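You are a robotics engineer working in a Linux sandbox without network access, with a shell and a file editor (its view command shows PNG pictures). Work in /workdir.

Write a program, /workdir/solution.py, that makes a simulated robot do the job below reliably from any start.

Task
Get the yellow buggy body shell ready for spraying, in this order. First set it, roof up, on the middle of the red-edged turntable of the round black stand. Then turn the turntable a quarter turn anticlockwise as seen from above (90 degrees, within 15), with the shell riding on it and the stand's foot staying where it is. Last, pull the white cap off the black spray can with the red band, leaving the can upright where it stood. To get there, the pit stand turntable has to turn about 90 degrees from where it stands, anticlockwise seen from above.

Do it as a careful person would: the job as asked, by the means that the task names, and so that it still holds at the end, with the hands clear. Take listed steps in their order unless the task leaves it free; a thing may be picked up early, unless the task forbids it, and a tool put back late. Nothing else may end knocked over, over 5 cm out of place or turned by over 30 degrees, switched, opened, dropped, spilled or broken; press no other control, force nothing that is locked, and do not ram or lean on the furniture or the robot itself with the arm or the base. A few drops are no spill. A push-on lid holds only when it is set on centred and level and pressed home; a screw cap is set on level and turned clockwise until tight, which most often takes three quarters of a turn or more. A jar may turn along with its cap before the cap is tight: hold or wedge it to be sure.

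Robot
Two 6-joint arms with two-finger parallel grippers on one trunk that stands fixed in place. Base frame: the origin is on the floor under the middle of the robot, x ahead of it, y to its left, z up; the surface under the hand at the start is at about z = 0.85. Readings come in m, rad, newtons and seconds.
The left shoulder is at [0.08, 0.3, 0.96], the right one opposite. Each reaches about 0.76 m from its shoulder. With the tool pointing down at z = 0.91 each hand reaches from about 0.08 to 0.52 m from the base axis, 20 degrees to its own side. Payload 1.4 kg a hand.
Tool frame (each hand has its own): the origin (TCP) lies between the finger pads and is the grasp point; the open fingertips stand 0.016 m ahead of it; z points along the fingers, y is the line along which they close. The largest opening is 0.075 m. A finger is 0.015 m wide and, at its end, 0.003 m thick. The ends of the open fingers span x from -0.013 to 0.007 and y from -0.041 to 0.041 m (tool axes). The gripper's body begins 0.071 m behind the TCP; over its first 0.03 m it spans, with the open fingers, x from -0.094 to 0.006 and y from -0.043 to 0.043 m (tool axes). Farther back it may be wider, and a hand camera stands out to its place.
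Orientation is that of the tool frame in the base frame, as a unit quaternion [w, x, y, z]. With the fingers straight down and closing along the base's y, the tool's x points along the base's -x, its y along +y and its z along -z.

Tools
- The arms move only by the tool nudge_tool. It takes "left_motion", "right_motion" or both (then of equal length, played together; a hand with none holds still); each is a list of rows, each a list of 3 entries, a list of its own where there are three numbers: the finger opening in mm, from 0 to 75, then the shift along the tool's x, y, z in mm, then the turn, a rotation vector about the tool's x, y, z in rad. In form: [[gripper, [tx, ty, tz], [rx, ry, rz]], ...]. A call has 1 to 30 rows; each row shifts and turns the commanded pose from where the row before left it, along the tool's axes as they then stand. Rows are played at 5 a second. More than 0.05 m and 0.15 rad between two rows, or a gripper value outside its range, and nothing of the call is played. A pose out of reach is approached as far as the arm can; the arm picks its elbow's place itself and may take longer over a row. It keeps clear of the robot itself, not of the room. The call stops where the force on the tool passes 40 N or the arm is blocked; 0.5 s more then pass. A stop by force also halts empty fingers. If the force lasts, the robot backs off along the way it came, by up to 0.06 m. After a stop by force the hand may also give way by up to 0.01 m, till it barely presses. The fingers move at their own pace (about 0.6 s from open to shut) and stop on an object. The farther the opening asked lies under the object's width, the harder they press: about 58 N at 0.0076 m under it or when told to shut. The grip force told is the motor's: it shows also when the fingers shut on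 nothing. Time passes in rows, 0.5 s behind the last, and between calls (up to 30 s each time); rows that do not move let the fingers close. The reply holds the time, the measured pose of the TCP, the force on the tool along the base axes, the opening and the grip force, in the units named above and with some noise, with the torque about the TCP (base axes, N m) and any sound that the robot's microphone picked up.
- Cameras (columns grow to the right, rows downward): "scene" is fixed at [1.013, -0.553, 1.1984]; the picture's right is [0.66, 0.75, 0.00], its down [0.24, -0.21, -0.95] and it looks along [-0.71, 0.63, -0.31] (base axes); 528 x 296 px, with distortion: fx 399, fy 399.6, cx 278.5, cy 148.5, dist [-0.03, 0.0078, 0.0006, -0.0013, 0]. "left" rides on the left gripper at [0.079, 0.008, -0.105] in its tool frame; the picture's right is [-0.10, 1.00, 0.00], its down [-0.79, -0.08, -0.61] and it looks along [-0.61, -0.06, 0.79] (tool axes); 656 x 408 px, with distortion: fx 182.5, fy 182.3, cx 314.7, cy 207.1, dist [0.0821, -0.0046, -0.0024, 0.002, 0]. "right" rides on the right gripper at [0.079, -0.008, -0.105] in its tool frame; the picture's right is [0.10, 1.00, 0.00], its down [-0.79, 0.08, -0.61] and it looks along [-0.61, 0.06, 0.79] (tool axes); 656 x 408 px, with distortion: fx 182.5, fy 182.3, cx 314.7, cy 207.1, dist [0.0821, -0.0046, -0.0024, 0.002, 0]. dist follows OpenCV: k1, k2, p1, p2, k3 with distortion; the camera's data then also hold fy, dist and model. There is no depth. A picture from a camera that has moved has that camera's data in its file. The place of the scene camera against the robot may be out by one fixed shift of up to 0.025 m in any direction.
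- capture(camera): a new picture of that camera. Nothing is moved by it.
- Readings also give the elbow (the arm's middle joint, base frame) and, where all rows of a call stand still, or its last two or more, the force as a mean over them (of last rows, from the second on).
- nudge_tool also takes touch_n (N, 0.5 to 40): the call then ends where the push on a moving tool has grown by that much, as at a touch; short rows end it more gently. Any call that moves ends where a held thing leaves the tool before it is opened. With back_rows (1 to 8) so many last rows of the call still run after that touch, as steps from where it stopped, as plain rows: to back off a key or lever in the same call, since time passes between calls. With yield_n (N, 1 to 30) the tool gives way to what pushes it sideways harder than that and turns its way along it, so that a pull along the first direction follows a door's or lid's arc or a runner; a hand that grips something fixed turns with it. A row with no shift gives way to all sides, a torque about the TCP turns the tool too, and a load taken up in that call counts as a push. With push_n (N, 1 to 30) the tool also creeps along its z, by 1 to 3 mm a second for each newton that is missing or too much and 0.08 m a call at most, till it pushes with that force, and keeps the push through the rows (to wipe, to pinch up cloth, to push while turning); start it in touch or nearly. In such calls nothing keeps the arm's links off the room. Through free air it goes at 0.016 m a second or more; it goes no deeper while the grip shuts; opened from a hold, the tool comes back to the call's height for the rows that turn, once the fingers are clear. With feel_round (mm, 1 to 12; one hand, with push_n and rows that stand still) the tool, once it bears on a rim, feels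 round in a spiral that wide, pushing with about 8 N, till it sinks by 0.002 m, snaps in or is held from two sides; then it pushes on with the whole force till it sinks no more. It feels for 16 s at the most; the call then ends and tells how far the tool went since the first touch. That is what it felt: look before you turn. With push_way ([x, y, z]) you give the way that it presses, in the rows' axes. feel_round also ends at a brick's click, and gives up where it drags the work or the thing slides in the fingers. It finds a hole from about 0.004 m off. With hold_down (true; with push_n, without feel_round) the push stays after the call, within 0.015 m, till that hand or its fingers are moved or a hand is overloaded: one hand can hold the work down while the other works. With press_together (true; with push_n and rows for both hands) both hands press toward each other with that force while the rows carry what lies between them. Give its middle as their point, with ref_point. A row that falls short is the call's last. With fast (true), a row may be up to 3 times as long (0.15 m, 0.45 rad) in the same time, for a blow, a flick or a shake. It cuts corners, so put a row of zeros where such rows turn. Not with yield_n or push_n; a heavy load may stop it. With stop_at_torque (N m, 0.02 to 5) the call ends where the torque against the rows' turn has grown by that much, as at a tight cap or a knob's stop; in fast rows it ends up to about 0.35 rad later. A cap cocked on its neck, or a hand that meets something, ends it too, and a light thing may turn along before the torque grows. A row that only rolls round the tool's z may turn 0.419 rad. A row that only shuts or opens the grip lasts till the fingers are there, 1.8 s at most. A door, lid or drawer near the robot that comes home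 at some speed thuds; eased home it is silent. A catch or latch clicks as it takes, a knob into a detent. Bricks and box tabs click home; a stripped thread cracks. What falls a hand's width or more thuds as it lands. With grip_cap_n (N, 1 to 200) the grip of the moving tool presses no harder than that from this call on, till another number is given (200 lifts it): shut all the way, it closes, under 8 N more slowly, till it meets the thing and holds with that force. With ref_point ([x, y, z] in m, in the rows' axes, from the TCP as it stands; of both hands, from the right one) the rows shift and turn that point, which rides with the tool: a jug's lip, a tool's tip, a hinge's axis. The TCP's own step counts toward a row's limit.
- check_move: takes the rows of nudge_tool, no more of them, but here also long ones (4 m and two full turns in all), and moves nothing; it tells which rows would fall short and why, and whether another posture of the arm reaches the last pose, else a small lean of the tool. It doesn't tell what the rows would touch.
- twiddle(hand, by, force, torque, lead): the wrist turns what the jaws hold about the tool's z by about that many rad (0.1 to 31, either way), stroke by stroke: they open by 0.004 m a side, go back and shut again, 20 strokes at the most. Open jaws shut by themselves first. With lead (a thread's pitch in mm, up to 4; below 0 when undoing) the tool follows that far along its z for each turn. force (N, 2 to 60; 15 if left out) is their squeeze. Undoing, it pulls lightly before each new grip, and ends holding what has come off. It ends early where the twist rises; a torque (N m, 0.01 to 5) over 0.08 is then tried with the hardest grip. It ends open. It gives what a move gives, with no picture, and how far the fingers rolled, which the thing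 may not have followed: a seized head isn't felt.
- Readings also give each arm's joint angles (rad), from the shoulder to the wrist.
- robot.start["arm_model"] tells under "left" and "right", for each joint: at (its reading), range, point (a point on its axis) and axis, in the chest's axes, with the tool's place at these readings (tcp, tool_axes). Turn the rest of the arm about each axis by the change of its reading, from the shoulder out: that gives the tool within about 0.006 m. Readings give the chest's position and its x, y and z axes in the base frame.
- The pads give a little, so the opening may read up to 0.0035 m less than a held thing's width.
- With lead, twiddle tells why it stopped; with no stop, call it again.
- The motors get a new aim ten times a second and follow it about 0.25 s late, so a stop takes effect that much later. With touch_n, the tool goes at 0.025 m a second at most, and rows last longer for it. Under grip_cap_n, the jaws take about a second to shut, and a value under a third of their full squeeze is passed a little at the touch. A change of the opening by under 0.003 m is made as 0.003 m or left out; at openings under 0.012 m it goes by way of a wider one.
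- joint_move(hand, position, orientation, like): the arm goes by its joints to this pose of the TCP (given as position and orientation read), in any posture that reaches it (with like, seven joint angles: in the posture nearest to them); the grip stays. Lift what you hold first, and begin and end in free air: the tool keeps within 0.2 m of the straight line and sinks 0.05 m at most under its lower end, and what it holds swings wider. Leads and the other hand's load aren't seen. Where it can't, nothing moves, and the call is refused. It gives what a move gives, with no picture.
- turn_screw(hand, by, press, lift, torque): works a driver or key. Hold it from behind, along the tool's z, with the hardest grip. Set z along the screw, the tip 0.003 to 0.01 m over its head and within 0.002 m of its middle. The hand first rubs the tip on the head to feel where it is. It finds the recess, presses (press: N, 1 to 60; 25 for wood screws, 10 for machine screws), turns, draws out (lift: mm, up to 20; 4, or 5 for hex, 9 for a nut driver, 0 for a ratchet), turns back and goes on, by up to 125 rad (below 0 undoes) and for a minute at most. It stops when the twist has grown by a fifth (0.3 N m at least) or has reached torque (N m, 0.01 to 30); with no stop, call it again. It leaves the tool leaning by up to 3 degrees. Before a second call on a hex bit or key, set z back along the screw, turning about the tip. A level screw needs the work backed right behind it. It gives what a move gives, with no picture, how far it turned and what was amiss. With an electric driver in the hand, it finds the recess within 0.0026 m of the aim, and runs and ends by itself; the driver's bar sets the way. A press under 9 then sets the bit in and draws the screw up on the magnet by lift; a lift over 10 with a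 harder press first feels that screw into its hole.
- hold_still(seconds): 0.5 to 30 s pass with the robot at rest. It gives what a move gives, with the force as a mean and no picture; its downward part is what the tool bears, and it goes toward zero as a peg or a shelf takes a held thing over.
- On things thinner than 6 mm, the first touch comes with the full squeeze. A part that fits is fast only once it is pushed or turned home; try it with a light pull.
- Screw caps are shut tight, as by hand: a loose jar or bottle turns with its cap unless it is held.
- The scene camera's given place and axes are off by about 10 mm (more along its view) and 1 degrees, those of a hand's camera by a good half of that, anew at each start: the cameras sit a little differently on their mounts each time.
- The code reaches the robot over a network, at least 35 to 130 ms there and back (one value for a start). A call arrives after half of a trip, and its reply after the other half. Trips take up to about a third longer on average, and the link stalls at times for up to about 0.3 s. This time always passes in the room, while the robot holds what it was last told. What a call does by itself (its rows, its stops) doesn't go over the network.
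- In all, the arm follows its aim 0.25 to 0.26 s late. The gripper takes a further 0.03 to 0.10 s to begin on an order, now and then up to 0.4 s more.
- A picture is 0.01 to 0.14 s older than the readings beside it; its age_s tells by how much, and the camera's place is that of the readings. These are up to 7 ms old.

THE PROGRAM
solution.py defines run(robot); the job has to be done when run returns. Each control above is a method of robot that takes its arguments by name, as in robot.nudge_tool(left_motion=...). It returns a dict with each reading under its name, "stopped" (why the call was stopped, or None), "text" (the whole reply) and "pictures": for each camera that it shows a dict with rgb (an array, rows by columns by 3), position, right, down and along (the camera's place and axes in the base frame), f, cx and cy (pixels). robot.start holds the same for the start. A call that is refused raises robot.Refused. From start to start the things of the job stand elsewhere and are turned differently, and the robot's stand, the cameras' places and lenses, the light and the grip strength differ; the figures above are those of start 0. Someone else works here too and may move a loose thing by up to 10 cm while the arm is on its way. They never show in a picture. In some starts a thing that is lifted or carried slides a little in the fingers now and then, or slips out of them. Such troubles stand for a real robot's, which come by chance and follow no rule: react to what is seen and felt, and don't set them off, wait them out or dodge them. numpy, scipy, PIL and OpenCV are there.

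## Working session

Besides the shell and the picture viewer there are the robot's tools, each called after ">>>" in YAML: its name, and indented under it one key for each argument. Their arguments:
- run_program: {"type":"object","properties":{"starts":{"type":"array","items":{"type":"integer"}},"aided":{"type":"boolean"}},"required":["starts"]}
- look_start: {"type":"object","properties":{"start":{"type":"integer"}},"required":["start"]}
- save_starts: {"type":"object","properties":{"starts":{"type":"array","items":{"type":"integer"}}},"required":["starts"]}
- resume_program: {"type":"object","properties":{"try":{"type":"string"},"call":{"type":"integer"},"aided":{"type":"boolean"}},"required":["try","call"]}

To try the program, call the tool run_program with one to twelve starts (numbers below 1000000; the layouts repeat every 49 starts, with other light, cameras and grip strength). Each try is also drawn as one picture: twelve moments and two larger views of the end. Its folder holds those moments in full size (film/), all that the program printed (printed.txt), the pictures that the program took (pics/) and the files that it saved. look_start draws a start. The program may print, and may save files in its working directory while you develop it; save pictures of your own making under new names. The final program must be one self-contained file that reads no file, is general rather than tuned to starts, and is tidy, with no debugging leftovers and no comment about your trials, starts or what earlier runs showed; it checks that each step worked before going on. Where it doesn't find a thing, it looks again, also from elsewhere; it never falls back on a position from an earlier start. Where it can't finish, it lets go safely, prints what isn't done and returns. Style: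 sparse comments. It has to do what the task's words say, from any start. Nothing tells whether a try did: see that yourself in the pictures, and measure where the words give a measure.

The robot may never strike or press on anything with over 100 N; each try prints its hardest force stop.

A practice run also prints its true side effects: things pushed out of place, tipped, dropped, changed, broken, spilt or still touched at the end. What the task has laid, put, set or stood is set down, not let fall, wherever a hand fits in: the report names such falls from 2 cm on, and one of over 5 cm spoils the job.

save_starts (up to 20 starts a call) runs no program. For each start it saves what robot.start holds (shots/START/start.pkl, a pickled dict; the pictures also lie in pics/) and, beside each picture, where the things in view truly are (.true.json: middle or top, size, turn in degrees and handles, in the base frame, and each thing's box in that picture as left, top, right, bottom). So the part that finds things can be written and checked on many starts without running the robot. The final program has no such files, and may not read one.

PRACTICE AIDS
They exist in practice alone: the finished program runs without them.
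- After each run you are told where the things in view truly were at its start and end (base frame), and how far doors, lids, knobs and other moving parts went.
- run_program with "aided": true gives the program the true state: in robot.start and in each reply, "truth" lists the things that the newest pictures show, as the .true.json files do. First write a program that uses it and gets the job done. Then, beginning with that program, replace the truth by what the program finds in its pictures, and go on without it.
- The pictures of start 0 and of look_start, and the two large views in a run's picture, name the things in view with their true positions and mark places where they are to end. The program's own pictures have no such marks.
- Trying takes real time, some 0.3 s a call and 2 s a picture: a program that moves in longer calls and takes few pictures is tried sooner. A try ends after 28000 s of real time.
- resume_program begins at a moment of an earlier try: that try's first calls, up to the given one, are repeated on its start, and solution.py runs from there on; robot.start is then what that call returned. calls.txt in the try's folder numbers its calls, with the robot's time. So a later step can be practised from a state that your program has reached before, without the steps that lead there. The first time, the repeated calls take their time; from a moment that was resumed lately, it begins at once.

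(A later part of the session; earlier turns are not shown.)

>>> run_program:
  starts: [1007,1013,1019,1025,1031,1037,1043,1049,1055,1061,1067,1073]

```text
start 1007: the program ran to its end; ended at 207 s after 126 calls; force stops 0; side effects: none; picture: runs/042_start1007/film.png
truly, at the start (base frame, m): buggy body shell middle [0.48, -0.265, 0.872], turned -112.0 degrees; pit stand top top [0.52, -0.05, 0.902], turned -90.0 degrees; pit stand turntable middle [0.52, -0.05, 0.897], turned to -0.0 degrees (shut 0.0, open 360.0); red spray paint can middle [0.416, 0.213, 0.939], turned -22.0 degrees; lid middle [0.416, 0.213, 1.023], turned -22.0 degrees; kitchen scale tare button middle [0.654, 0.185, 0.869], slid to -0.0 (shut 0.0, open 0.002); kitchen scale middle [0.74, 0.24, 0.859], turned -90.0 degrees; pliers middle [0.638, 0.008, 0.858], turned -84.0 degrees; pit stand middle [0.52, -0.05, 0.871], turned -90.0 degrees; ribbed front wheel middle [0.69, -0.5, 0.877], turned 0.0 degrees; front suspension arm middle [0.688, -0.463, 0.875], turned to -0.1 degrees (shut -2.0, open 11.0); tie rod middle [0.705, -0.468, 0.877], slid to -0.0 (shut -0.007, open 0.007); front suspension arm middle [0.686, -0.386, 0.875], turned to -0.1 degrees (shut -2.0, open 11.0); steering bellcrank middle [0.715, -0.434, 0.872], turned to -0.0 degrees (shut -25.0, open 25.0); ribbed front wheel middle [0.688, -0.352, 0.877], turned -3.0 degrees; steering bellcrank middle [0.714, -0.414, 0.872], turned to -0.0 degrees (shut -25.0, open 25.0)
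truly, at the end (base frame, m): buggy body shell middle [0.525, -0.054, 0.924], turned 56.0 degrees; pit stand top top [0.52, -0.05, 0.902], turned 2.0 degrees; pit stand turntable middle [0.52, -0.05, 0.897], turned to 91.6 degrees (shut 0.0, open 360.0); red spray paint can middle [0.416, 0.213, 0.939], turned -21.0 degrees; lid middle [0.408, 0.075, 0.876], turned -96.0 degrees; pit stand middle [0.52, -0.05, 0.871], turned -90.0 degrees; ribbed front wheel middle [0.688, -0.352, 0.877], turned -3.0 degrees; front suspension arm middle [0.686, -0.386, 0.875], turned to -0.1 degrees (shut -2.0, open 11.0); kitchen scale tare button middle [0.654, 0.185, 0.869], slid to -0.0 (shut 0.0, open 0.002)
truly, parts that move: pit stand turntable turns from 0 (shut) to 360 (open) degrees: -0 at the start, -3 to 91.6 on the way, 91.6 at the end; kitchen scale tare button slides from 0 (shut) to 2 (open) mm: -0 at the start, -0 to -0 on the way, -0 at the end; front suspension arm turns from -2 (shut) to 11 (open) degrees: -0.1 at the start, -0.1 to -0.1 on the way, -0.1 at the end; tie rod slides from -7 (shut) to 7 (open) mm: -0 at the start, -0 to -0 on the way, -0 at the end; front suspension arm turns from -2 (shut) to 11 (open) degrees: -0.1 at the start, -0.1 to -0.1 on the way, -0.1 at the end; steering bellcrank turns from -25 (shut) to 25 (open) degrees: -0 at the start, -0 to -0 on the way, -0 at the end; steering bellcrank turns from -25 (shut) to 25 (open) degrees: -0 at the start, -0 to -0 on the way, -0 at the end; servo horn turns from -30 (shut) to 30 (open) degrees: -0 at the start, -0 to -0 on the way, -0 at the end

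start 1013: the program ran to its end; ended at 300 s after 183 calls; force stops 0; side effects: none; picture: runs/042_start1013/film.png
truly, at the start (base frame, m): buggy body shell middle [0.541, -0.284, 0.872], turned -18.0 degrees; pit stand top top [0.62, -0.05, 0.902], turned -90.0 degrees; pit stand turntable middle [0.62, -0.05, 0.897], turned to -0.0 degrees (shut 0.0, open 360.0); red spray paint can middle [0.602, 0.267, 0.939], turned 100.0 degrees; lid middle [0.602, 0.267, 1.023], turned 100.0 degrees; kitchen scale tare button middle [0.754, 0.185, 0.869], slid to -0.0 (shut 0.0, open 0.002); pit stand middle [0.62, -0.05, 0.871], turned -90.0 degrees; pliers middle [0.738, 0.008, 0.858], turned -84.0 degrees; kitchen scale middle [0.84, 0.24, 0.859], turned -90.0 degrees
truly, at the end (base frame, m): buggy body shell middle [0.628, -0.056, 0.924], turned 49.0 degrees; pit stand top top [0.62, -0.05, 0.902], turned 4.0 degrees; pit stand turntable middle [0.62, -0.05, 0.897], turned to 94.0 degrees (shut 0.0, open 360.0); red spray paint can middle [0.596, 0.251, 0.939], turned 99.0 degrees; lid middle [0.511, 0.077, 0.876], turned 51.0 degrees
truly, parts that move: pit stand turntable turns from 0 (shut) to 360 (open) degrees: -0 at the start, -0.1 to 94 on the way, 94 at the end; kitchen scale tare button slides from 0 (shut) to 2 (open) mm: -0 at the start, -0 to -0 on the way, -0 at the end; servo tester switch slides from 0 (shut) to 8 (open) mm: 0 at the start, 0 to 0 on the way, 0 at the end; servo tester knob turns from -70 (shut) to 70 (open) degrees: -0 at the start, -0 to -0 on the way, -0 at the end; front suspension arm turns from -2 (shut) to 11 (open) degrees: -0.1 at the start, -0.1 to -0.1 on the way, -0.1 at the end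; steering rack slides from -7 (shut) to 7 (open) mm: -0 at the start, -0 to -0 on the way, -0 at the end; steering bellcrank turns from -25 (shut) to 25 (open) degrees: -0 at the start, -0 to -0 on the way, -0 at the end; front suspension arm turns from -2 (shut) to 11 (open) degrees: -0.1 at the start, -0.1 to -0.1 on the way, -0.1 at the end

start 1019: the program ran to its end; ended at 274 s after 149 calls; force stops 0; side effects: none; picture: runs/042_start1019/film.png
truly, at the start (base frame, m): buggy body shell middle [0.411, -0.358, 0.872], turned -158.0 degrees; pit stand top top [0.52, -0.05, 0.902], turned -90.0 degrees; pit stand turntable middle [0.52, -0.05, 0.897], turned to -0.0 degrees (shut 0.0, open 360.0); red spray paint can middle [0.379, 0.168, 0.939], turned -100.0 degrees; lid middle [0.379, 0.168, 1.023], turned -100.0 degrees; kitchen scale tare button middle [0.654, 0.185, 0.869], slid to -0.0 (shut 0.0, open 0.002); kitchen scale middle [0.74, 0.24, 0.859], turned -90.0 degrees; pliers middle [0.638, 0.008, 0.858], turned -84.0 degrees; pit stand middle [0.52, -0.05, 0.871], turned -90.0 degrees; front suspension arm middle [0.686, -0.386, 0.875], turned to -0.1 degrees (shut -2.0, open 11.0); ribbed front wheel middle [0.688, -0.352, 0.877], turned -3.0 degrees
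truly, at the end (base frame, m): buggy body shell middle [0.526, -0.056, 0.924], turned 52.0 degrees; pit stand top top [0.52, -0.05, 0.902], turned 1.0 degrees; pit stand turntable middle [0.52, -0.05, 0.897], turned to 91.1 degrees (shut 0.0, open 360.0); red spray paint can middle [0.379, 0.168, 0.939], turned -100.0 degrees; lid middle [0.424, -0.156, 0.876], turned -155.0 degrees; ribbed front wheel middle [0.688, -0.352, 0.877], turned -3.0 degrees; front suspension arm middle [0.686, -0.386, 0.875], turned to -0.1 degrees (shut -2.0, open 11.0); pit stand middle [0.52, -0.05, 0.871], turned -90.0 degrees; kitchen scale tare button middle [0.654, 0.185, 0.869], slid to -0.0 (shut 0.0, open 0.002); front suspension arm middle [0.688, -0.463, 0.875], turned to -0.1 degrees (shut -2.0, open 11.0)
truly, parts that move: pit stand turntable turns from 0 (shut) to 360 (open) degrees: -0 at the start, -0.3 to 91.1 on the way, 91.1 at the end; kitchen scale tare button slides from 0 (shut) to 2 (open) mm: -0 at the start, -0 to -0 on the way, -0 at the end; front suspension arm turns from -2 (shut) to 11 (open) degrees: -0.1 at the start, -0.1 to -0.1 on the way, -0.1 at the end; servo tester switch slides from 0 (shut) to 8 (open) mm: 0 at the start, 0 to 0 on the way, 0 at the end; servo tester knob turns from -70 (shut) to 70 (open) degrees: -0 at the start, -0 to -0 on the way, -0 at the end; front suspension arm turns from -2 (shut) to 11 (open) degrees: -0.1 at the start, -0.1 to -0.1 on the way, -0.1 at the end; front suspension arm turns from -2 (shut) to 11 (open) degrees: -0.1 at the start, -0.1 to -0.1 on the way, -0.1 at the end; battery strap turns from 0 (shut) to 115 (open) degrees: -0 at the start, -0 to -0 on the way, -0 at the end
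TROUBLE a move was stopped: stopped in row 6 (right hand): the held thing left the tool; the commanded pose is now the measured one

start 1025: the program ran to its end; ended at 286 s after 173 calls; force stops 0; side effects: none; picture: runs/042_start1025/film.png
truly, at the start (base frame, m): buggy body shell middle [0.556, -0.329, 0.872], turned 82.0 degrees; pit stand top top [0.62, -0.05, 0.902], turned -90.0 degrees; pit stand turntable middle [0.62, -0.05, 0.897], turned to -0.0 degrees (shut 0.0, open 360.0); red spray paint can middle [0.568, 0.268, 0.939], turned 179.0 degrees; lid middle [0.568, 0.268, 1.023], turned 179.0 degrees
truly, at the end (base frame, m): buggy body shell middle [0.614, -0.04, 0.924], turned -133.0 degrees; pit stand top top [0.62, -0.05, 0.902], turned -3.0 degrees; pit stand turntable middle [0.62, -0.05, 0.897], turned to 87.0 degrees (shut 0.0, open 360.0); red spray paint can middle [0.571, 0.262, 0.939], turned 178.0 degrees; lid middle [0.526, -0.163, 0.876], turned 123.0 degrees
truly, parts that move: pit stand turntable turns from 0 (shut) to 360 (open) degrees: -0 at the start, -1.2 to 87 on the way, 87 at the end; servo tester knob turns from -70 (shut) to 70 (open) degrees: -0 at the start, -0 to -0 on the way, -0 at the end; front suspension arm turns from -2 (shut) to 11 (open) degrees: -0.1 at the start, -0.1 to -0.1 on the way, -0.1 at the end; tie rod slides from -7 (shut) to 7 (open) mm: -0 at the start, -0 to -0 on the way, -0 at the end; steering bellcrank turns from -25 (shut) to 25 (open) degrees: -0 at the start, -0 to -0 on the way, -0 at the end; steering rack slides from -7 (shut) to 7 (open) mm: -0 at the start, -0 to -0 on the way, -0 at the end; servo tester switch slides from 0 (shut)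 to 8 (open) mm: 0 at the start, 0 to 0 on the way, 0 at the end; kitchen scale tare button slides from 0 (shut) to 2 (open) mm: -0 at the start, -0 to -0 on the way, -0 at the end

start 1031: the program ran to its end; ended at 198 s after 121 calls; force stops 0; side effects: none; picture: runs/042_start1031/film.png
truly, at the start (base frame, m): buggy body shell middle [0.538, -0.158, 0.872], turned -94.0 degrees; pit stand top top [0.52, 0.0, 0.902], turned -90.0 degrees; pit stand turntable middle [0.52, 0.0, 0.897], turned to -0.0 degrees (shut 0.0, open 360.0); red spray paint can middle [0.468, 0.209, 0.939], turned -73.0 degrees; lid middle [0.468, 0.209, 1.023], turned -73.0 degrees; ribbed front wheel middle [0.688, -0.302, 0.877], turned -3.0 degrees; front suspension arm middle [0.686, -0.336, 0.875], turned to -0.1 degrees (shut -2.0, open 11.0); pit stand middle [0.52, 0.0, 0.871], turned -90.0 degrees; ribbed front wheel middle [0.69, -0.45, 0.877], turned 0.0 degrees; kitchen scale tare button middle [0.654, 0.235, 0.869], slid to -0.0 (shut 0.0, open 0.002); servo lead middle [0.763, -0.334, 0.872]; servo tester switch middle [0.722, -0.111, 0.868], slid to 0.0 (shut 0.0, open 0.008); servo tester knob middle [0.739, -0.115, 0.872], turned to -0.0 degrees (shut -70.0, open 70.0); servo tester middle [0.74, -0.115, 0.86], turned -90.0 degrees; pliers middle [0.638, 0.058, 0.858], turned -84.0 degrees; battery strap middle [0.795, -0.371, 0.885], turned to -0.0 degrees (shut 0.0, open 115.0)
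truly, at the end (base frame, m): buggy body shell middle [0.524, -0.005, 0.924], turned 52.0 degrees; pit stand top top [0.52, 0.0, 0.902], turned -2.0 degrees; pit stand turntable middle [0.52, 0.0, 0.897], turned to 88.3 degrees (shut 0.0, open 360.0); red spray paint can middle [0.468, 0.209, 0.939], turned -73.0 degrees; lid middle [0.433, -0.112, 0.876], turned -117.0 degrees; front suspension arm middle [0.686, -0.336, 0.875], turned to -0.1 degrees (shut -2.0, open 11.0); kitchen scale tare button middle [0.654, 0.235, 0.869], slid to -0.0 (shut 0.0, open 0.002); ribbed front wheel middle [0.688, -0.302, 0.877], turned -3.0 degrees; front suspension arm middle [0.688, -0.413, 0.875], turned to -0.1 degrees (shut -2.0, open 11.0); ribbed front wheel middle [0.69, -0.45, 0.877], turned 0.0 degrees
truly, parts that move: pit stand turntable turns from 0 (shut) to 360 (open) degrees: -0 at the start, -3 to 88.3 on the way, 88.3 at the end; front suspension arm turns from -2 (shut) to 11 (open) degrees: -0.1 at the start, -0.1 to -0.1 on the way, -0.1 at the end; kitchen scale tare button slides from 0 (shut) to 2 (open) mm: -0 at the start, -0 to -0 on the way, -0 at the end; servo tester switch slides from 0 (shut) to 8 (open) mm: 0 at the start, 0 to 0 on the way, 0 at the end; servo tester knob turns from -70 (shut) to 70 (open) degrees: -0 at the start, -0 to -0 on the way, -0 at the end; battery strap turns from 0 (shut) to 115 (open) degrees: -0 at the start, -0 to -0 on the way, -0 at the end; front suspension arm turns from -2 (shut) to 11 (open) degrees: -0.1 at the start, -0.1 to -0.1 on the way, -0.1 at the end; front suspension arm turns from -2 (shut) to 11 (open) degrees: -0.1 at the start, -0.1 to -0.1 on the way, -0.1 at the end

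start 1037: the program ran to its end; ended at 268 s after 155 calls; force stops 0; side effects: none; picture: runs/042_start1037/film.png
truly, at the start (base frame, m): buggy body shell middle [0.631, -0.327, 0.872], turned -7.0 degrees; pit stand top top [0.62, -0.05, 0.902], turned -90.0 degrees; pit stand turntable middle [0.62, -0.05, 0.897], turned to -0.0 degrees (shut 0.0, open 360.0); red spray paint can middle [0.603, 0.161, 0.939], turned 123.0 degrees; lid middle [0.603, 0.161, 1.023], turned 123.0 degrees; pit stand middle [0.62, -0.05, 0.871], turned -90.0 degrees; kitchen scale tare button middle [0.754, 0.185, 0.869], slid to -0.0 (shut 0.0, open 0.002); ribbed front wheel middle [0.788, -0.352, 0.877], turned -3.0 degrees; front suspension arm middle [0.786, -0.386, 0.875], turned to -0.1 degrees (shut -2.0, open 11.0); front suspension arm middle [0.788, -0.463, 0.875], turned to -0.1 degrees (shut -2.0, open 11.0); steering bellcrank middle [0.814, -0.414, 0.872], turned to -0.0 degrees (shut -25.0, open 25.0); steering knuckle middle [0.79, -0.49, 0.877], turned to -0.0 degrees (shut -25.0, open 25.0); pliers middle [0.738, 0.008, 0.858], turned -84.0 degrees; steering bellcrank middle [0.815, -0.434, 0.872], turned to -0.0 degrees (shut -25.0, open 25.0); tie rod middle [0.805, -0.468, 0.877], slid to -0.0 (shut -0.007, open 0.007); ribbed front wheel middle [0.79, -0.5, 0.877], turned 0.0 degrees
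truly, at the end (base frame, m): buggy body shell middle [0.626, -0.052, 0.924], turned 50.0 degrees; pit stand top top [0.62, -0.05, 0.902], turned -2.0 degrees; pit stand turntable middle [0.62, -0.05, 0.897], turned to 88.0 degrees (shut 0.0, open 360.0); red spray paint can middle [0.604, 0.161, 0.939], turned 123.0 degrees; lid middle [0.507, 0.074, 0.876], turned 100.0 degrees
truly, parts that move: pit stand turntable turns from 0 (shut) to 360 (open) degrees: -0 at the start, -2.2 to 88 on the way, 88 at the end; kitchen scale tare button slides from 0 (shut) to 2 (open) mm: -0 at the start, -0 to -0 on the way, -0 at the end; front suspension arm turns from -2 (shut) to 11 (open) degrees: -0.1 at the start, -0.1 to -0.1 on the way, -0.1 at the end; front suspension arm turns from -2 (shut) to 11 (open) degrees: -0.1 at the start, -0.1 to -0.1 on the way, -0.1 at the end; steering bellcrank turns from -25 (shut) to 25 (open) degrees: -0 at the start, -0 to -0 on the way, -0 at the end; steering knuckle turns from -25 (shut) to 25 (open) degrees: -0 at the start, -0 to -0 on the way, -0 at the end; steering bellcrank turns from -25 (shut) to 25 (open) degrees: -0 at the start, -0 to -0 on the way, -0 at the end; tie rod slides from -7 (shut) to 7 (open) mm: -0 at the start, -0 to -0 on the way, -0 at the end

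start 1043: the program ran to its end; ended at 245 s after 149 calls; force stops 0; side effects: none; picture: runs/042_start1043/film.png
truly, at the start (base frame, m): buggy body shell middle [0.671, -0.292, 0.872], turned -175.0 degrees; pit stand top top [0.62, -0.05, 0.902], turned -90.0 degrees; pit stand turntable middle [0.62, -0.05, 0.897], turned to -0.0 degrees (shut 0.0, open 360.0); red spray paint can middle [0.501, 0.116, 0.939], turned 171.0 degrees; lid middle [0.501, 0.116, 1.023], turned 171.0 degrees; pit stand middle [0.62, -0.05, 0.871], turned -90.0 degrees; kitchen scale tare button middle [0.754, 0.185, 0.869], slid to -0.0 (shut 0.0, open 0.002); ribbed front wheel middle [0.788, -0.352, 0.877], turned -3.0 degrees; front suspension arm middle [0.786, -0.386, 0.875], turned to -0.1 degrees (shut -2.0, open 11.0); tie rod middle [0.802, -0.381, 0.877], slid to -0.0 (shut -0.007, open 0.007); front suspension arm middle [0.788, -0.463, 0.875], turned to -0.1 degrees (shut -2.0, open 11.0); steering bellcrank middle [0.814, -0.414, 0.872], turned to -0.0 degrees (shut -25.0, open 25.0); steering knuckle middle [0.79, -0.49, 0.877], turned to -0.0 degrees (shut -25.0, open 25.0); pliers middle [0.738, 0.008, 0.858], turned -84.0 degrees; ribbed front wheel middle [0.79, -0.5, 0.877], turned 0.0 degrees; servo tester switch middle [0.822, -0.161, 0.868], slid to 0.0 (shut 0.0, open 0.008)
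truly, at the end (base frame, m): buggy body shell middle [0.624, -0.054, 0.924], turned 60.0 degrees; pit stand top top [0.62, -0.05, 0.902], turned 7.0 degrees; pit stand turntable middle [0.62, -0.05, 0.897], turned to 96.9 degrees (shut 0.0, open 360.0); red spray paint can middle [0.502, 0.116, 0.939], turned 171.0 degrees; lid middle [0.538, -0.172, 0.876], turned 113.0 degrees
truly, parts that move: pit stand turntable turns from 0 (shut) to 360 (open) degrees: -0 at the start, -3.5 to 96.9 on the way, 96.9 at the end; kitchen scale tare button slides from 0 (shut) to 2 (open) mm: -0 at the start, -0 to -0 on the way, -0 at the end; front suspension arm turns from -2 (shut) to 11 (open) degrees: -0.1 at the start, -0.1 to -0.1 on the way, -0.1 at the end; tie rod slides from -7 (shut) to 7 (open) mm: -0 at the start, -0 to -0 on the way, -0 at the end; front suspension arm turns from -2 (shut) to 11 (open) degrees: -0.1 at the start, -0.1 to -0.1 on the way, -0.1 at the end; steering bellcrank turns from -25 (shut) to 25 (open) degrees: -0 at the start, -0 to -0 on the way, -0 at the end; steering knuckle turns from -25 (shut) to 25 (open) degrees: -0 at the start, -0 to -0 on the way, -0 at the end; servo tester switch slides from 0 (shut) to 8 (open) mm: 0 at the start, 0 to 0 on the way, 0 at the end

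start 1049: the program ran to its end; ended at 218 s after 125 calls; force stops 0; side effects: none; picture: runs/042_start1049/film.png
truly, at the start (base frame, m): buggy body shell middle [0.584, -0.406, 0.872], turned 117.0 degrees; pit stand top top [0.57, -0.05, 0.902], turned -90.0 degrees; pit stand turntable middle [0.57, -0.05, 0.897], turned to -0.0 degrees (shut 0.0, open 360.0); red spray paint can middle [0.501, 0.246, 0.939], turned 0.0 degrees; lid middle [0.501, 0.246, 1.023], turned 0.0 degrees; kitchen scale tare button middle [0.704, 0.185, 0.869], slid to -0.0 (shut 0.0, open 0.002); ribbed front wheel middle [0.74, -0.5, 0.877], turned 0.0 degrees; steering knuckle middle [0.74, -0.49, 0.877], turned to -0.0 degrees (shut -25.0, open 25.0); front suspension arm middle [0.738, -0.463, 0.875], turned to -0.1 degrees (shut -2.0, open 11.0); front suspension arm middle [0.736, -0.386, 0.875], turned to -0.1 degrees (shut -2.0, open 11.0); pit stand middle [0.57, -0.05, 0.871], turned -90.0 degrees; ribbed front wheel middle [0.738, -0.352, 0.877], turned -3.0 degrees
truly, at the end (base frame, m): buggy body shell middle [0.563, -0.048, 0.924], turned -125.0 degrees; pit stand top top [0.57, -0.05, 0.902], turned 5.0 degrees; pit stand turntable middle [0.57, -0.05, 0.897], turned to 95.0 degrees (shut 0.0, open 360.0); red spray paint can middle [0.496, 0.236, 0.939], turned -4.0 degrees; lid middle [0.477, 0.088, 0.876], turned -40.0 degrees
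truly, parts that move: pit stand turntable turns from 0 (shut) to 360 (open) degrees: -0 at the start, -0 to 95 on the way, 95 at the end; kitchen scale tare button slides from 0 (shut) to 2 (open) mm: -0 at the start, -0 to -0 on the way, -0 at the end; steering knuckle turns from -25 (shut) to 25 (open) degrees: -0 at the start, -0 to -0 on the way, -0 at the end; front suspension arm turns from -2 (shut) to 11 (open) degrees: -0.1 at the start, -0.1 to -0.1 on the way, -0.1 at the end; front suspension arm turns from -2 (shut) to 11 (open) degrees: -0.1 at the start, -0.1 to -0.1 on the way, -0.1 at the end; servo tester knob turns from -70 (shut) to 70 (open) degrees: -0 at the start, -0 to -0 on the way, -0 at the end; front suspension arm turns from -2 (shut) to 11 (open) degrees: -0.1 at the start, -0.1 to -0.1 on the way, -0.1 at the end; servo tester switch slides from 0 (shut) to 8 (open) mm: 0 at the start, 0 to 0 on the way, 0 at the end

start 1055: the program ran to its end; ended at 288 s after 97 calls; force stops 0; side effects: shell tipped; shell was dropped, not set down; picture: runs/042_start1055/film.png
truly, at the start (base frame, m): buggy body shell middle [0.56, -0.306, 0.872], turned -156.0 degrees; pit stand top top [0.62, -0.1, 0.902], turned -90.0 degrees; pit stand turntable middle [0.62, -0.1, 0.897], turned to -0.0 degrees (shut 0.0, open 360.0); red spray paint can middle [0.637, 0.104, 0.939], turned 161.0 degrees; pit stand middle [0.62, -0.1, 0.871], turned -90.0 degrees; lid middle [0.637, 0.104, 1.023], turned 161.0 degrees; kitchen scale tare button middle [0.754, 0.135, 0.869], slid to -0.0 (shut 0.0, open 0.002); ribbed front wheel middle [0.788, -0.402, 0.877], turned -3.0 degrees; pliers middle [0.738, -0.042, 0.858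], turned -84.0 degrees; servo tester switch middle [0.822, -0.211, 0.868], slid to 0.0 (shut 0.0, open 0.008); front suspension arm middle [0.788, -0.513, 0.875], turned to -0.1 degrees (shut -2.0, open 11.0); steering bellcrank middle [0.814, -0.464, 0.872], turned to -0.0 degrees (shut -25.0, open 25.0); servo tester knob middle [0.839, -0.215, 0.872], turned to -0.0 degrees (shut -70.0, open 70.0)
truly, at the end (base frame, m): buggy body shell middle [0.62, -0.26, 0.868], turned 91.0 degrees; pit stand top top [0.62, -0.1, 0.902], turned -89.0 degrees; pit stand turntable middle [0.62, -0.1, 0.897], turned to 0.9 degrees (shut 0.0, open 360.0); red spray paint can middle [0.637, 0.104, 0.939], turned 161.0 degrees; lid middle [0.637, 0.104, 1.023], turned 161.0 degrees
truly, parts that move: pit stand turntable turns from 0 (shut) to 360 (open) degrees: -0 at the start, -0 to 0.9 on the way, 0.9 at the end; kitchen scale tare button slides from 0 (shut) to 2 (open) mm: -0 at the start, -0 to -0 on the way, -0 at the end; servo tester switch slides from 0 (shut) to 8 (open) mm: 0 at the start, 0 to 0 on the way, 0 at the end; front suspension arm turns from -2 (shut) to 11 (open) degrees: -0.1 at the start, -0.1 to -0.1 on the way, -0.1 at the end; steering bellcrank turns from -25 (shut) to 25 (open) degrees: -0 at the start, -0 to -0 on the way, -0 at the end; servo tester knob turns from -70 (shut) to 70 (open) degrees: -0 at the start, -0 to -0 on the way, -0 at the end; front suspension arm turns from -2 (shut) to 11 (open) degrees: -0.1 at the start, -0.1 to -0.1 on the way, -0.1 at the end; steering bellcrank turns from -25 (shut) to 25 (open) degrees: -0 at the start, -0 to -0 on the way, -0 at the end
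TROUBLE a move was stopped: stopped in row 10 (right hand): the held thing left the tool; the commanded pose is now the measured one
TROUBLE a move was stopped: stopped in row 16 (right hand): the held thing left the tool; the commanded pose is now the measured one
TROUBLE the shell is no longer where it was seen
TROUBLE the shell is no longer where it was seen
Not finished (the shell is no longer where it was seen): the shell is not set on the turntable; the turntable is not turned; the cap is not off the can; the can is not seen upright at its place; the shell is not seen in place at the end

start 1061: the program ran to its end; ended at 215 s after 123 calls; force stops 0; side effects: none; picture: runs/042_start1061/film.png
truly, at the start (base frame, m): buggy body shell middle [0.498, -0.417, 0.872], turned 160.0 degrees; pit stand top top [0.52, -0.1, 0.902], turned -90.0 degrees; pit stand turntable middle [0.52, -0.1, 0.897], turned to -0.0 degrees (shut 0.0, open 360.0); red spray paint can middle [0.564, 0.172, 0.939], turned 81.0 degrees; lid middle [0.564, 0.172, 1.023], turned 81.0 degrees; kitchen scale tare button middle [0.654, 0.135, 0.869], slid to -0.0 (shut 0.0, open 0.002); kitchen scale middle [0.74, 0.19, 0.859], turned -90.0 degrees; ribbed front wheel middle [0.69, -0.55, 0.877], turned 0.0 degrees; front suspension arm middle [0.688, -0.513, 0.875], turned to -0.1 degrees (shut -2.0, open 11.0); front suspension arm middle [0.686, -0.436, 0.875], turned to -0.1 degrees (shut -2.0, open 11.0); tie rod middle [0.705, -0.518, 0.877], slid to -0.0 (shut -0.007, open 0.007); pliers middle [0.638, -0.042, 0.858], turned -84.0 degrees; steering rack middle [0.702, -0.474, 0.87], slid to -0.0 (shut -0.007, open 0.007); ribbed front wheel middle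 [0.688, -0.402, 0.877], turned -3.0 degrees; steering bellcrank middle [0.715, -0.484, 0.872], turned to -0.0 degrees (shut -25.0, open 25.0); tie rod middle [0.702, -0.431, 0.877], slid to -0.0 (shut -0.007, open 0.007)
truly, at the end (base frame, m): buggy body shell middle [0.51, -0.089, 0.924], turned -133.0 degrees; pit stand top top [0.52, -0.1, 0.902], turned -2.0 degrees; pit stand turntable middle [0.52, -0.1, 0.897], turned to 87.7 degrees (shut 0.0, open 360.0); red spray paint can middle [0.564, 0.172, 0.939], turned 81.0 degrees; lid middle [0.451, 0.101, 0.876], turned 63.0 degrees; pit stand middle [0.52, -0.1, 0.871], turned -90.0 degrees; ribbed front wheel middle [0.688, -0.402, 0.877], turned -3.0 degrees; front suspension arm middle [0.686, -0.436, 0.875], turned to -0.1 degrees (shut -2.0, open 11.0)
truly, parts that move: pit stand turntable turns from 0 (shut) to 360 (open) degrees: -0 at the start, -1 to 87.7 on the way, 87.7 at the end; kitchen scale tare button slides from 0 (shut) to 2 (open) mm: -0 at the start, -0 to -0 on the way, -0 at the end; front suspension arm turns from -2 (shut) to 11 (open) degrees: -0.1 at the start, -0.1 to -0.1 on the way, -0.1 at the end; front suspension arm turns from -2 (shut) to 11 (open) degrees: -0.1 at the start, -0.1 to -0.1 on the way, -0.1 at the end; tie rod slides from -7 (shut) to 7 (open) mm: -0 at the start, -0 to -0 on the way, -0 at the end; steering rack slides from -7 (shut) to 7 (open) mm: -0 at the start, -0 to -0 on the way, -0 at the end; steering bellcrank turns from -25 (shut) to 25 (open) degrees: -0 at the start, -0 to -0 on the way, -0 at the end; steering bellcrank turns from -25 (shut) to 25 (open) degrees: -0 at the start, -0 to -0 on the way, -0 at the end

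start 1067: the program ran to its end; ended at 237 s after 136 calls; force stops 0; side effects: none; picture: runs/042_start1067/film.png
truly, at the start (base frame, m): buggy body shell middle [0.566, -0.258, 0.872], turned -3.0 degrees; pit stand top top [0.57, -0.05, 0.902], turned -90.0 degrees; pit stand turntable middle [0.57, -0.05, 0.897], turned to -0.0 degrees (shut 0.0, open 360.0); red spray paint can middle [0.446, 0.222, 0.939], turned 36.0 degrees; lid middle [0.446, 0.222, 1.023], turned 36.0 degrees; pit stand middle [0.57, -0.05, 0.871], turned -90.0 degrees; ribbed front wheel middle [0.738, -0.352, 0.877], turned -3.0 degrees; steering knuckle middle [0.738, -0.358, 0.877], turned to -0.0 degrees (shut -25.0, open 25.0); front suspension arm middle [0.736, -0.386, 0.875], turned to -0.1 degrees (shut -2.0, open 11.0); front suspension arm middle [0.738, -0.463, 0.875], turned to -0.1 degrees (shut -2.0, open 11.0); steering knuckle middle [0.74, -0.49, 0.877], turned to -0.0 degrees (shut -25.0, open 25.0); tie rod middle [0.755, -0.468, 0.877], slid to -0.0 (shut -0.007, open 0.007); ribbed front wheel middle [0.74, -0.5, 0.877], turned 0.0 degrees; servo tester switch middle [0.772, -0.161, 0.868], slid to 0.0 (shut 0.0, open 0.008); servo tester knob middle [0.789, -0.165, 0.872], turned to -0.0 degrees (shut -70.0, open 70.0); kitchen scale tare button middle [0.704, 0.185, 0.869], slid to -0.0 (shut 0.0, open 0.002)
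truly, at the end (base frame, m): buggy body shell middle [0.577, -0.055, 0.924], turned 42.0 degrees; pit stand top top [0.57, -0.05, 0.902], turned -5.0 degrees; pit stand turntable middle [0.57, -0.05, 0.897], turned to 85.0 degrees (shut 0.0, open 360.0); red spray paint can middle [0.447, 0.222, 0.939], turned 36.0 degrees; lid middle [0.484, -0.177, 0.876], turned -21.0 degrees
truly, parts that move: pit stand turntable turns from 0 (shut) to 360 (open) degrees: -0 at the start, -0.1 to 85 on the way, 85 at the end; steering knuckle turns from -25 (shut) to 25 (open) degrees: -0 at the start, -0 to -0 on the way, -0 at the end; front suspension arm turns from -2 (shut) to 11 (open) degrees: -0.1 at the start, -0.1 to -0.1 on the way, -0.1 at the end; front suspension arm turns from -2 (shut) to 11 (open) degrees: -0.1 at the start, -0.1 to -0.1 on the way, -0.1 at the end; steering knuckle turns from -25 (shut) to 25 (open) degrees: -0 at the start, -0 to -0 on the way, -0 at the end; tie rod slides from -7 (shut) to 7 (open) mm: -0 at the start, -0 to -0 on the way, -0 at the end; servo tester switch slides from 0 (shut) to 8 (open) mm: 0 at the start, 0 to 0 on the way, 0 at the end; servo tester knob turns from -70 (shut) to 70 (open) degrees: -0 at the start, -0 to -0 on the way, -0 at the end

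start 1073: the program ran to its end; ended at 206 s after 123 calls; force stops 0; side effects: none; picture: runs/042_start1073/film.png
truly, at the start (base frame, m): buggy body shell middle [0.579, -0.311, 0.872], turned 43.0 degrees; pit stand top top [0.57, -0.1, 0.902], turned -90.0 degrees; pit stand turntable middle [0.57, -0.1, 0.897], turned to -0.0 degrees (shut 0.0, open 360.0); red spray paint can middle [0.551, 0.097, 0.939], turned 122.0 degrees; pit stand middle [0.57, -0.1, 0.871], turned -90.0 degrees; lid middle [0.551, 0.097, 1.023], turned 122.0 degrees; kitchen scale tare button middle [0.704, 0.135, 0.869], slid to -0.0 (shut 0.0, open 0.002); ribbed front wheel middle [0.738, -0.402, 0.877], turned -3.0 degrees; front suspension arm middle [0.736, -0.436, 0.875], turned to -0.1 degrees (shut -2.0, open 11.0); tie rod middle [0.752, -0.431, 0.877], slid to -0.0 (shut -0.007, open 0.007); servo tester switch middle [0.772, -0.211, 0.868], slid to 0.0 (shut 0.0, open 0.008); pliers middle [0.688, -0.042, 0.858], turned -84.0 degrees; steering rack middle [0.752, -0.474, 0.87], slid to -0.0 (shut -0.007, open 0.007); servo tester knob middle [0.789, -0.215, 0.872], turned to -0.0 degrees (shut -70.0, open 70.0); servo tester middle [0.79, -0.215, 0.86], turned -90.0 degrees; steering bellcrank middle [0.764, -0.464, 0.872], turned to -0.0 degrees (shut -25.0, open 25.0)
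truly, at the end (base frame, m): buggy body shell middle [0.564, -0.089, 0.924], turned -129.0 degrees; pit stand top top [0.57, -0.1, 0.902], turned 1.0 degrees; pit stand turntable middle [0.57, -0.1, 0.897], turned to 90.4 degrees (shut 0.0, open 360.0); red spray paint can middle [0.551, 0.097, 0.939], turned 122.0 degrees; lid middle [0.488, -0.223, 0.876], turned 72.0 degrees; pit stand middle [0.57, -0.1, 0.871], turned -90.0 degrees
truly, parts that move: pit stand turntable turns from 0 (shut) to 360 (open) degrees: -0 at the start, -0.3 to 90.4 on the way, 90.4 at the end; kitchen scale tare button slides from 0 (shut) to 2 (open) mm: -0 at the start, -0 to -0 on the way, -0 at the end; front suspension arm turns from -2 (shut) to 11 (open) degrees: -0.1 at the start, -0.1 to -0.1 on the way, -0.1 at the end; tie rod slides from -7 (shut) to 7 (open) mm: -0 at the start, -0 to -0 on the way, -0 at the end; servo tester switch slides from 0 (shut) to 8 (open) mm: 0 at the start, 0 to 0 on the way, 0 at the end; steering rack slides from -7 (shut) to 7 (open) mm: -0 at the start, -0 to -0 on the way, -0 at the end; servo tester knob turns from -70 (shut) to 70 (open) degrees: -0 at the start, -0 to -0 on the way, -0 at the end; steering bellcrank turns from -25 (shut) to 25 (open) degrees: -0 at the start, -0 to -0 on the way, -0 at the end
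```

```bash
cd /workdir && ls dev && wc -l dev/{kin,cam,weave,edges,hand,body,things,arm,bench,plan,dbg,job}.py && cat mk.sh && ls runs | tail -15
```

```text
arm.py
arm0.py
arm_c10.py
arm_c6.py
ba2.py
ba3.pkl
ba3.py
base.py
bench.py
bench_c10.py
body.py
cal.pkl
cam.py
cov.npy
dbg.py
dry.py
dry.sh
e1.py
e2.py
e3.py
e4.py
e5.py
e6.py
e7.py
e8.py
e9.py
edges.py
fing.pkl
fing_ba.py
guard.pkl
hand.py
holds.pkl
job.py
job1.py
job2.py
job_c10.py
job_c6.py
kin.py
kin_c6.py
leans.pkl
lg.sh
mkset.py
plan.py
plan1.py
plan_c10.py
plan_c6.py
probe10.py
probe11.py
probe12.py
probe9.py
rows.pkl
rs.pkl
rt.py
runviews.py
set.pkl
set_bare.pkl
set_cov.pkl
sh0.npy
sh1.npy
shell0.py
shell_ba.py
shelldata.py
shellp.pkl
shellviews.py
stand_cache.pkl
sub.py
sv.pkl
sv.py
sv2.pkl
sv3.pkl
t1.py
t10.py
t100.py
t101.py
t102.py
t11.py
t110.py
t111.py
t112.py
t113.py
t12.py
t13.py
t2.py
t20.py
t21.py
t22.py
t23.py
t24.py
t3.py
t30.py
t31.py
t32.py
t33.py
t34.py
t35.py
t36.py
t37.py
t38.py
t39.py
t4.py
t40.py
t41.py
t42.py
t43.py
t44.py
t45.py
t46.py
t47.py
t48.py
t49.py
t5.py
t50.py
t51.py
t52.py
t53.py
t54.py
t6.py
t60.py
t61.py
t62.py
t63.py
t64.py
t65.py
t66.py
t67.py
t68.py
t69.py
t7.py
t70.py
t71.py
t8.py
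t80.py
t81.py
t82.py
t83.py
t84.py
t85.py
t86.py
t87.py
t88.py
t89.py
t9.py
t90.py
t91.py
t92.py
t93.py
t94.py
t95.py
t96.py
t97.py
t98.py
t99.py
t_kin.py
t_reach.py
things.py
things0.py
things1.py
things2.py
things3.py
things_c10.py
things_c6.py
truetool.pkl
weave.py
x1.py
   129 dev/kin.py
    56 dev/cam.py
    68 dev/weave.py
    40 dev/edges.py
    60 dev/hand.py
    34 dev/body.py
   461 dev/things.py
   187 dev/arm.py
   107 dev/bench.py
   319 dev/plan.py
    60 dev/dbg.py
   667 dev/job.py
  2188 total
#!/bin/bash
cd /workdir
{ printf 'import re\nfrom copy import copy\nfrom functools import cached_property, partial\nfrom itertools import product\nimport cv2\nfrom scipy.spatial.distance import cdist\nfrom scipy.ndimage import binary_fill_holes, gaussian_filter1d\nfrom scipy.spatial import cKDTree\n'; for f in kin cam weave edges hand body things arm bench plan dbg "$@"; do cat dev/$f.py; printf '\n\n'; done; } > solution.py
python3 -m py_compile solution.py
041_start23
041_start4
041_start6
042_start1007
042_start1013
042_start1019
042_start1025
042_start1031
042_start1037
042_start1043
042_start1049
042_start1055
042_start1061
042_start1067
042_start1073
```

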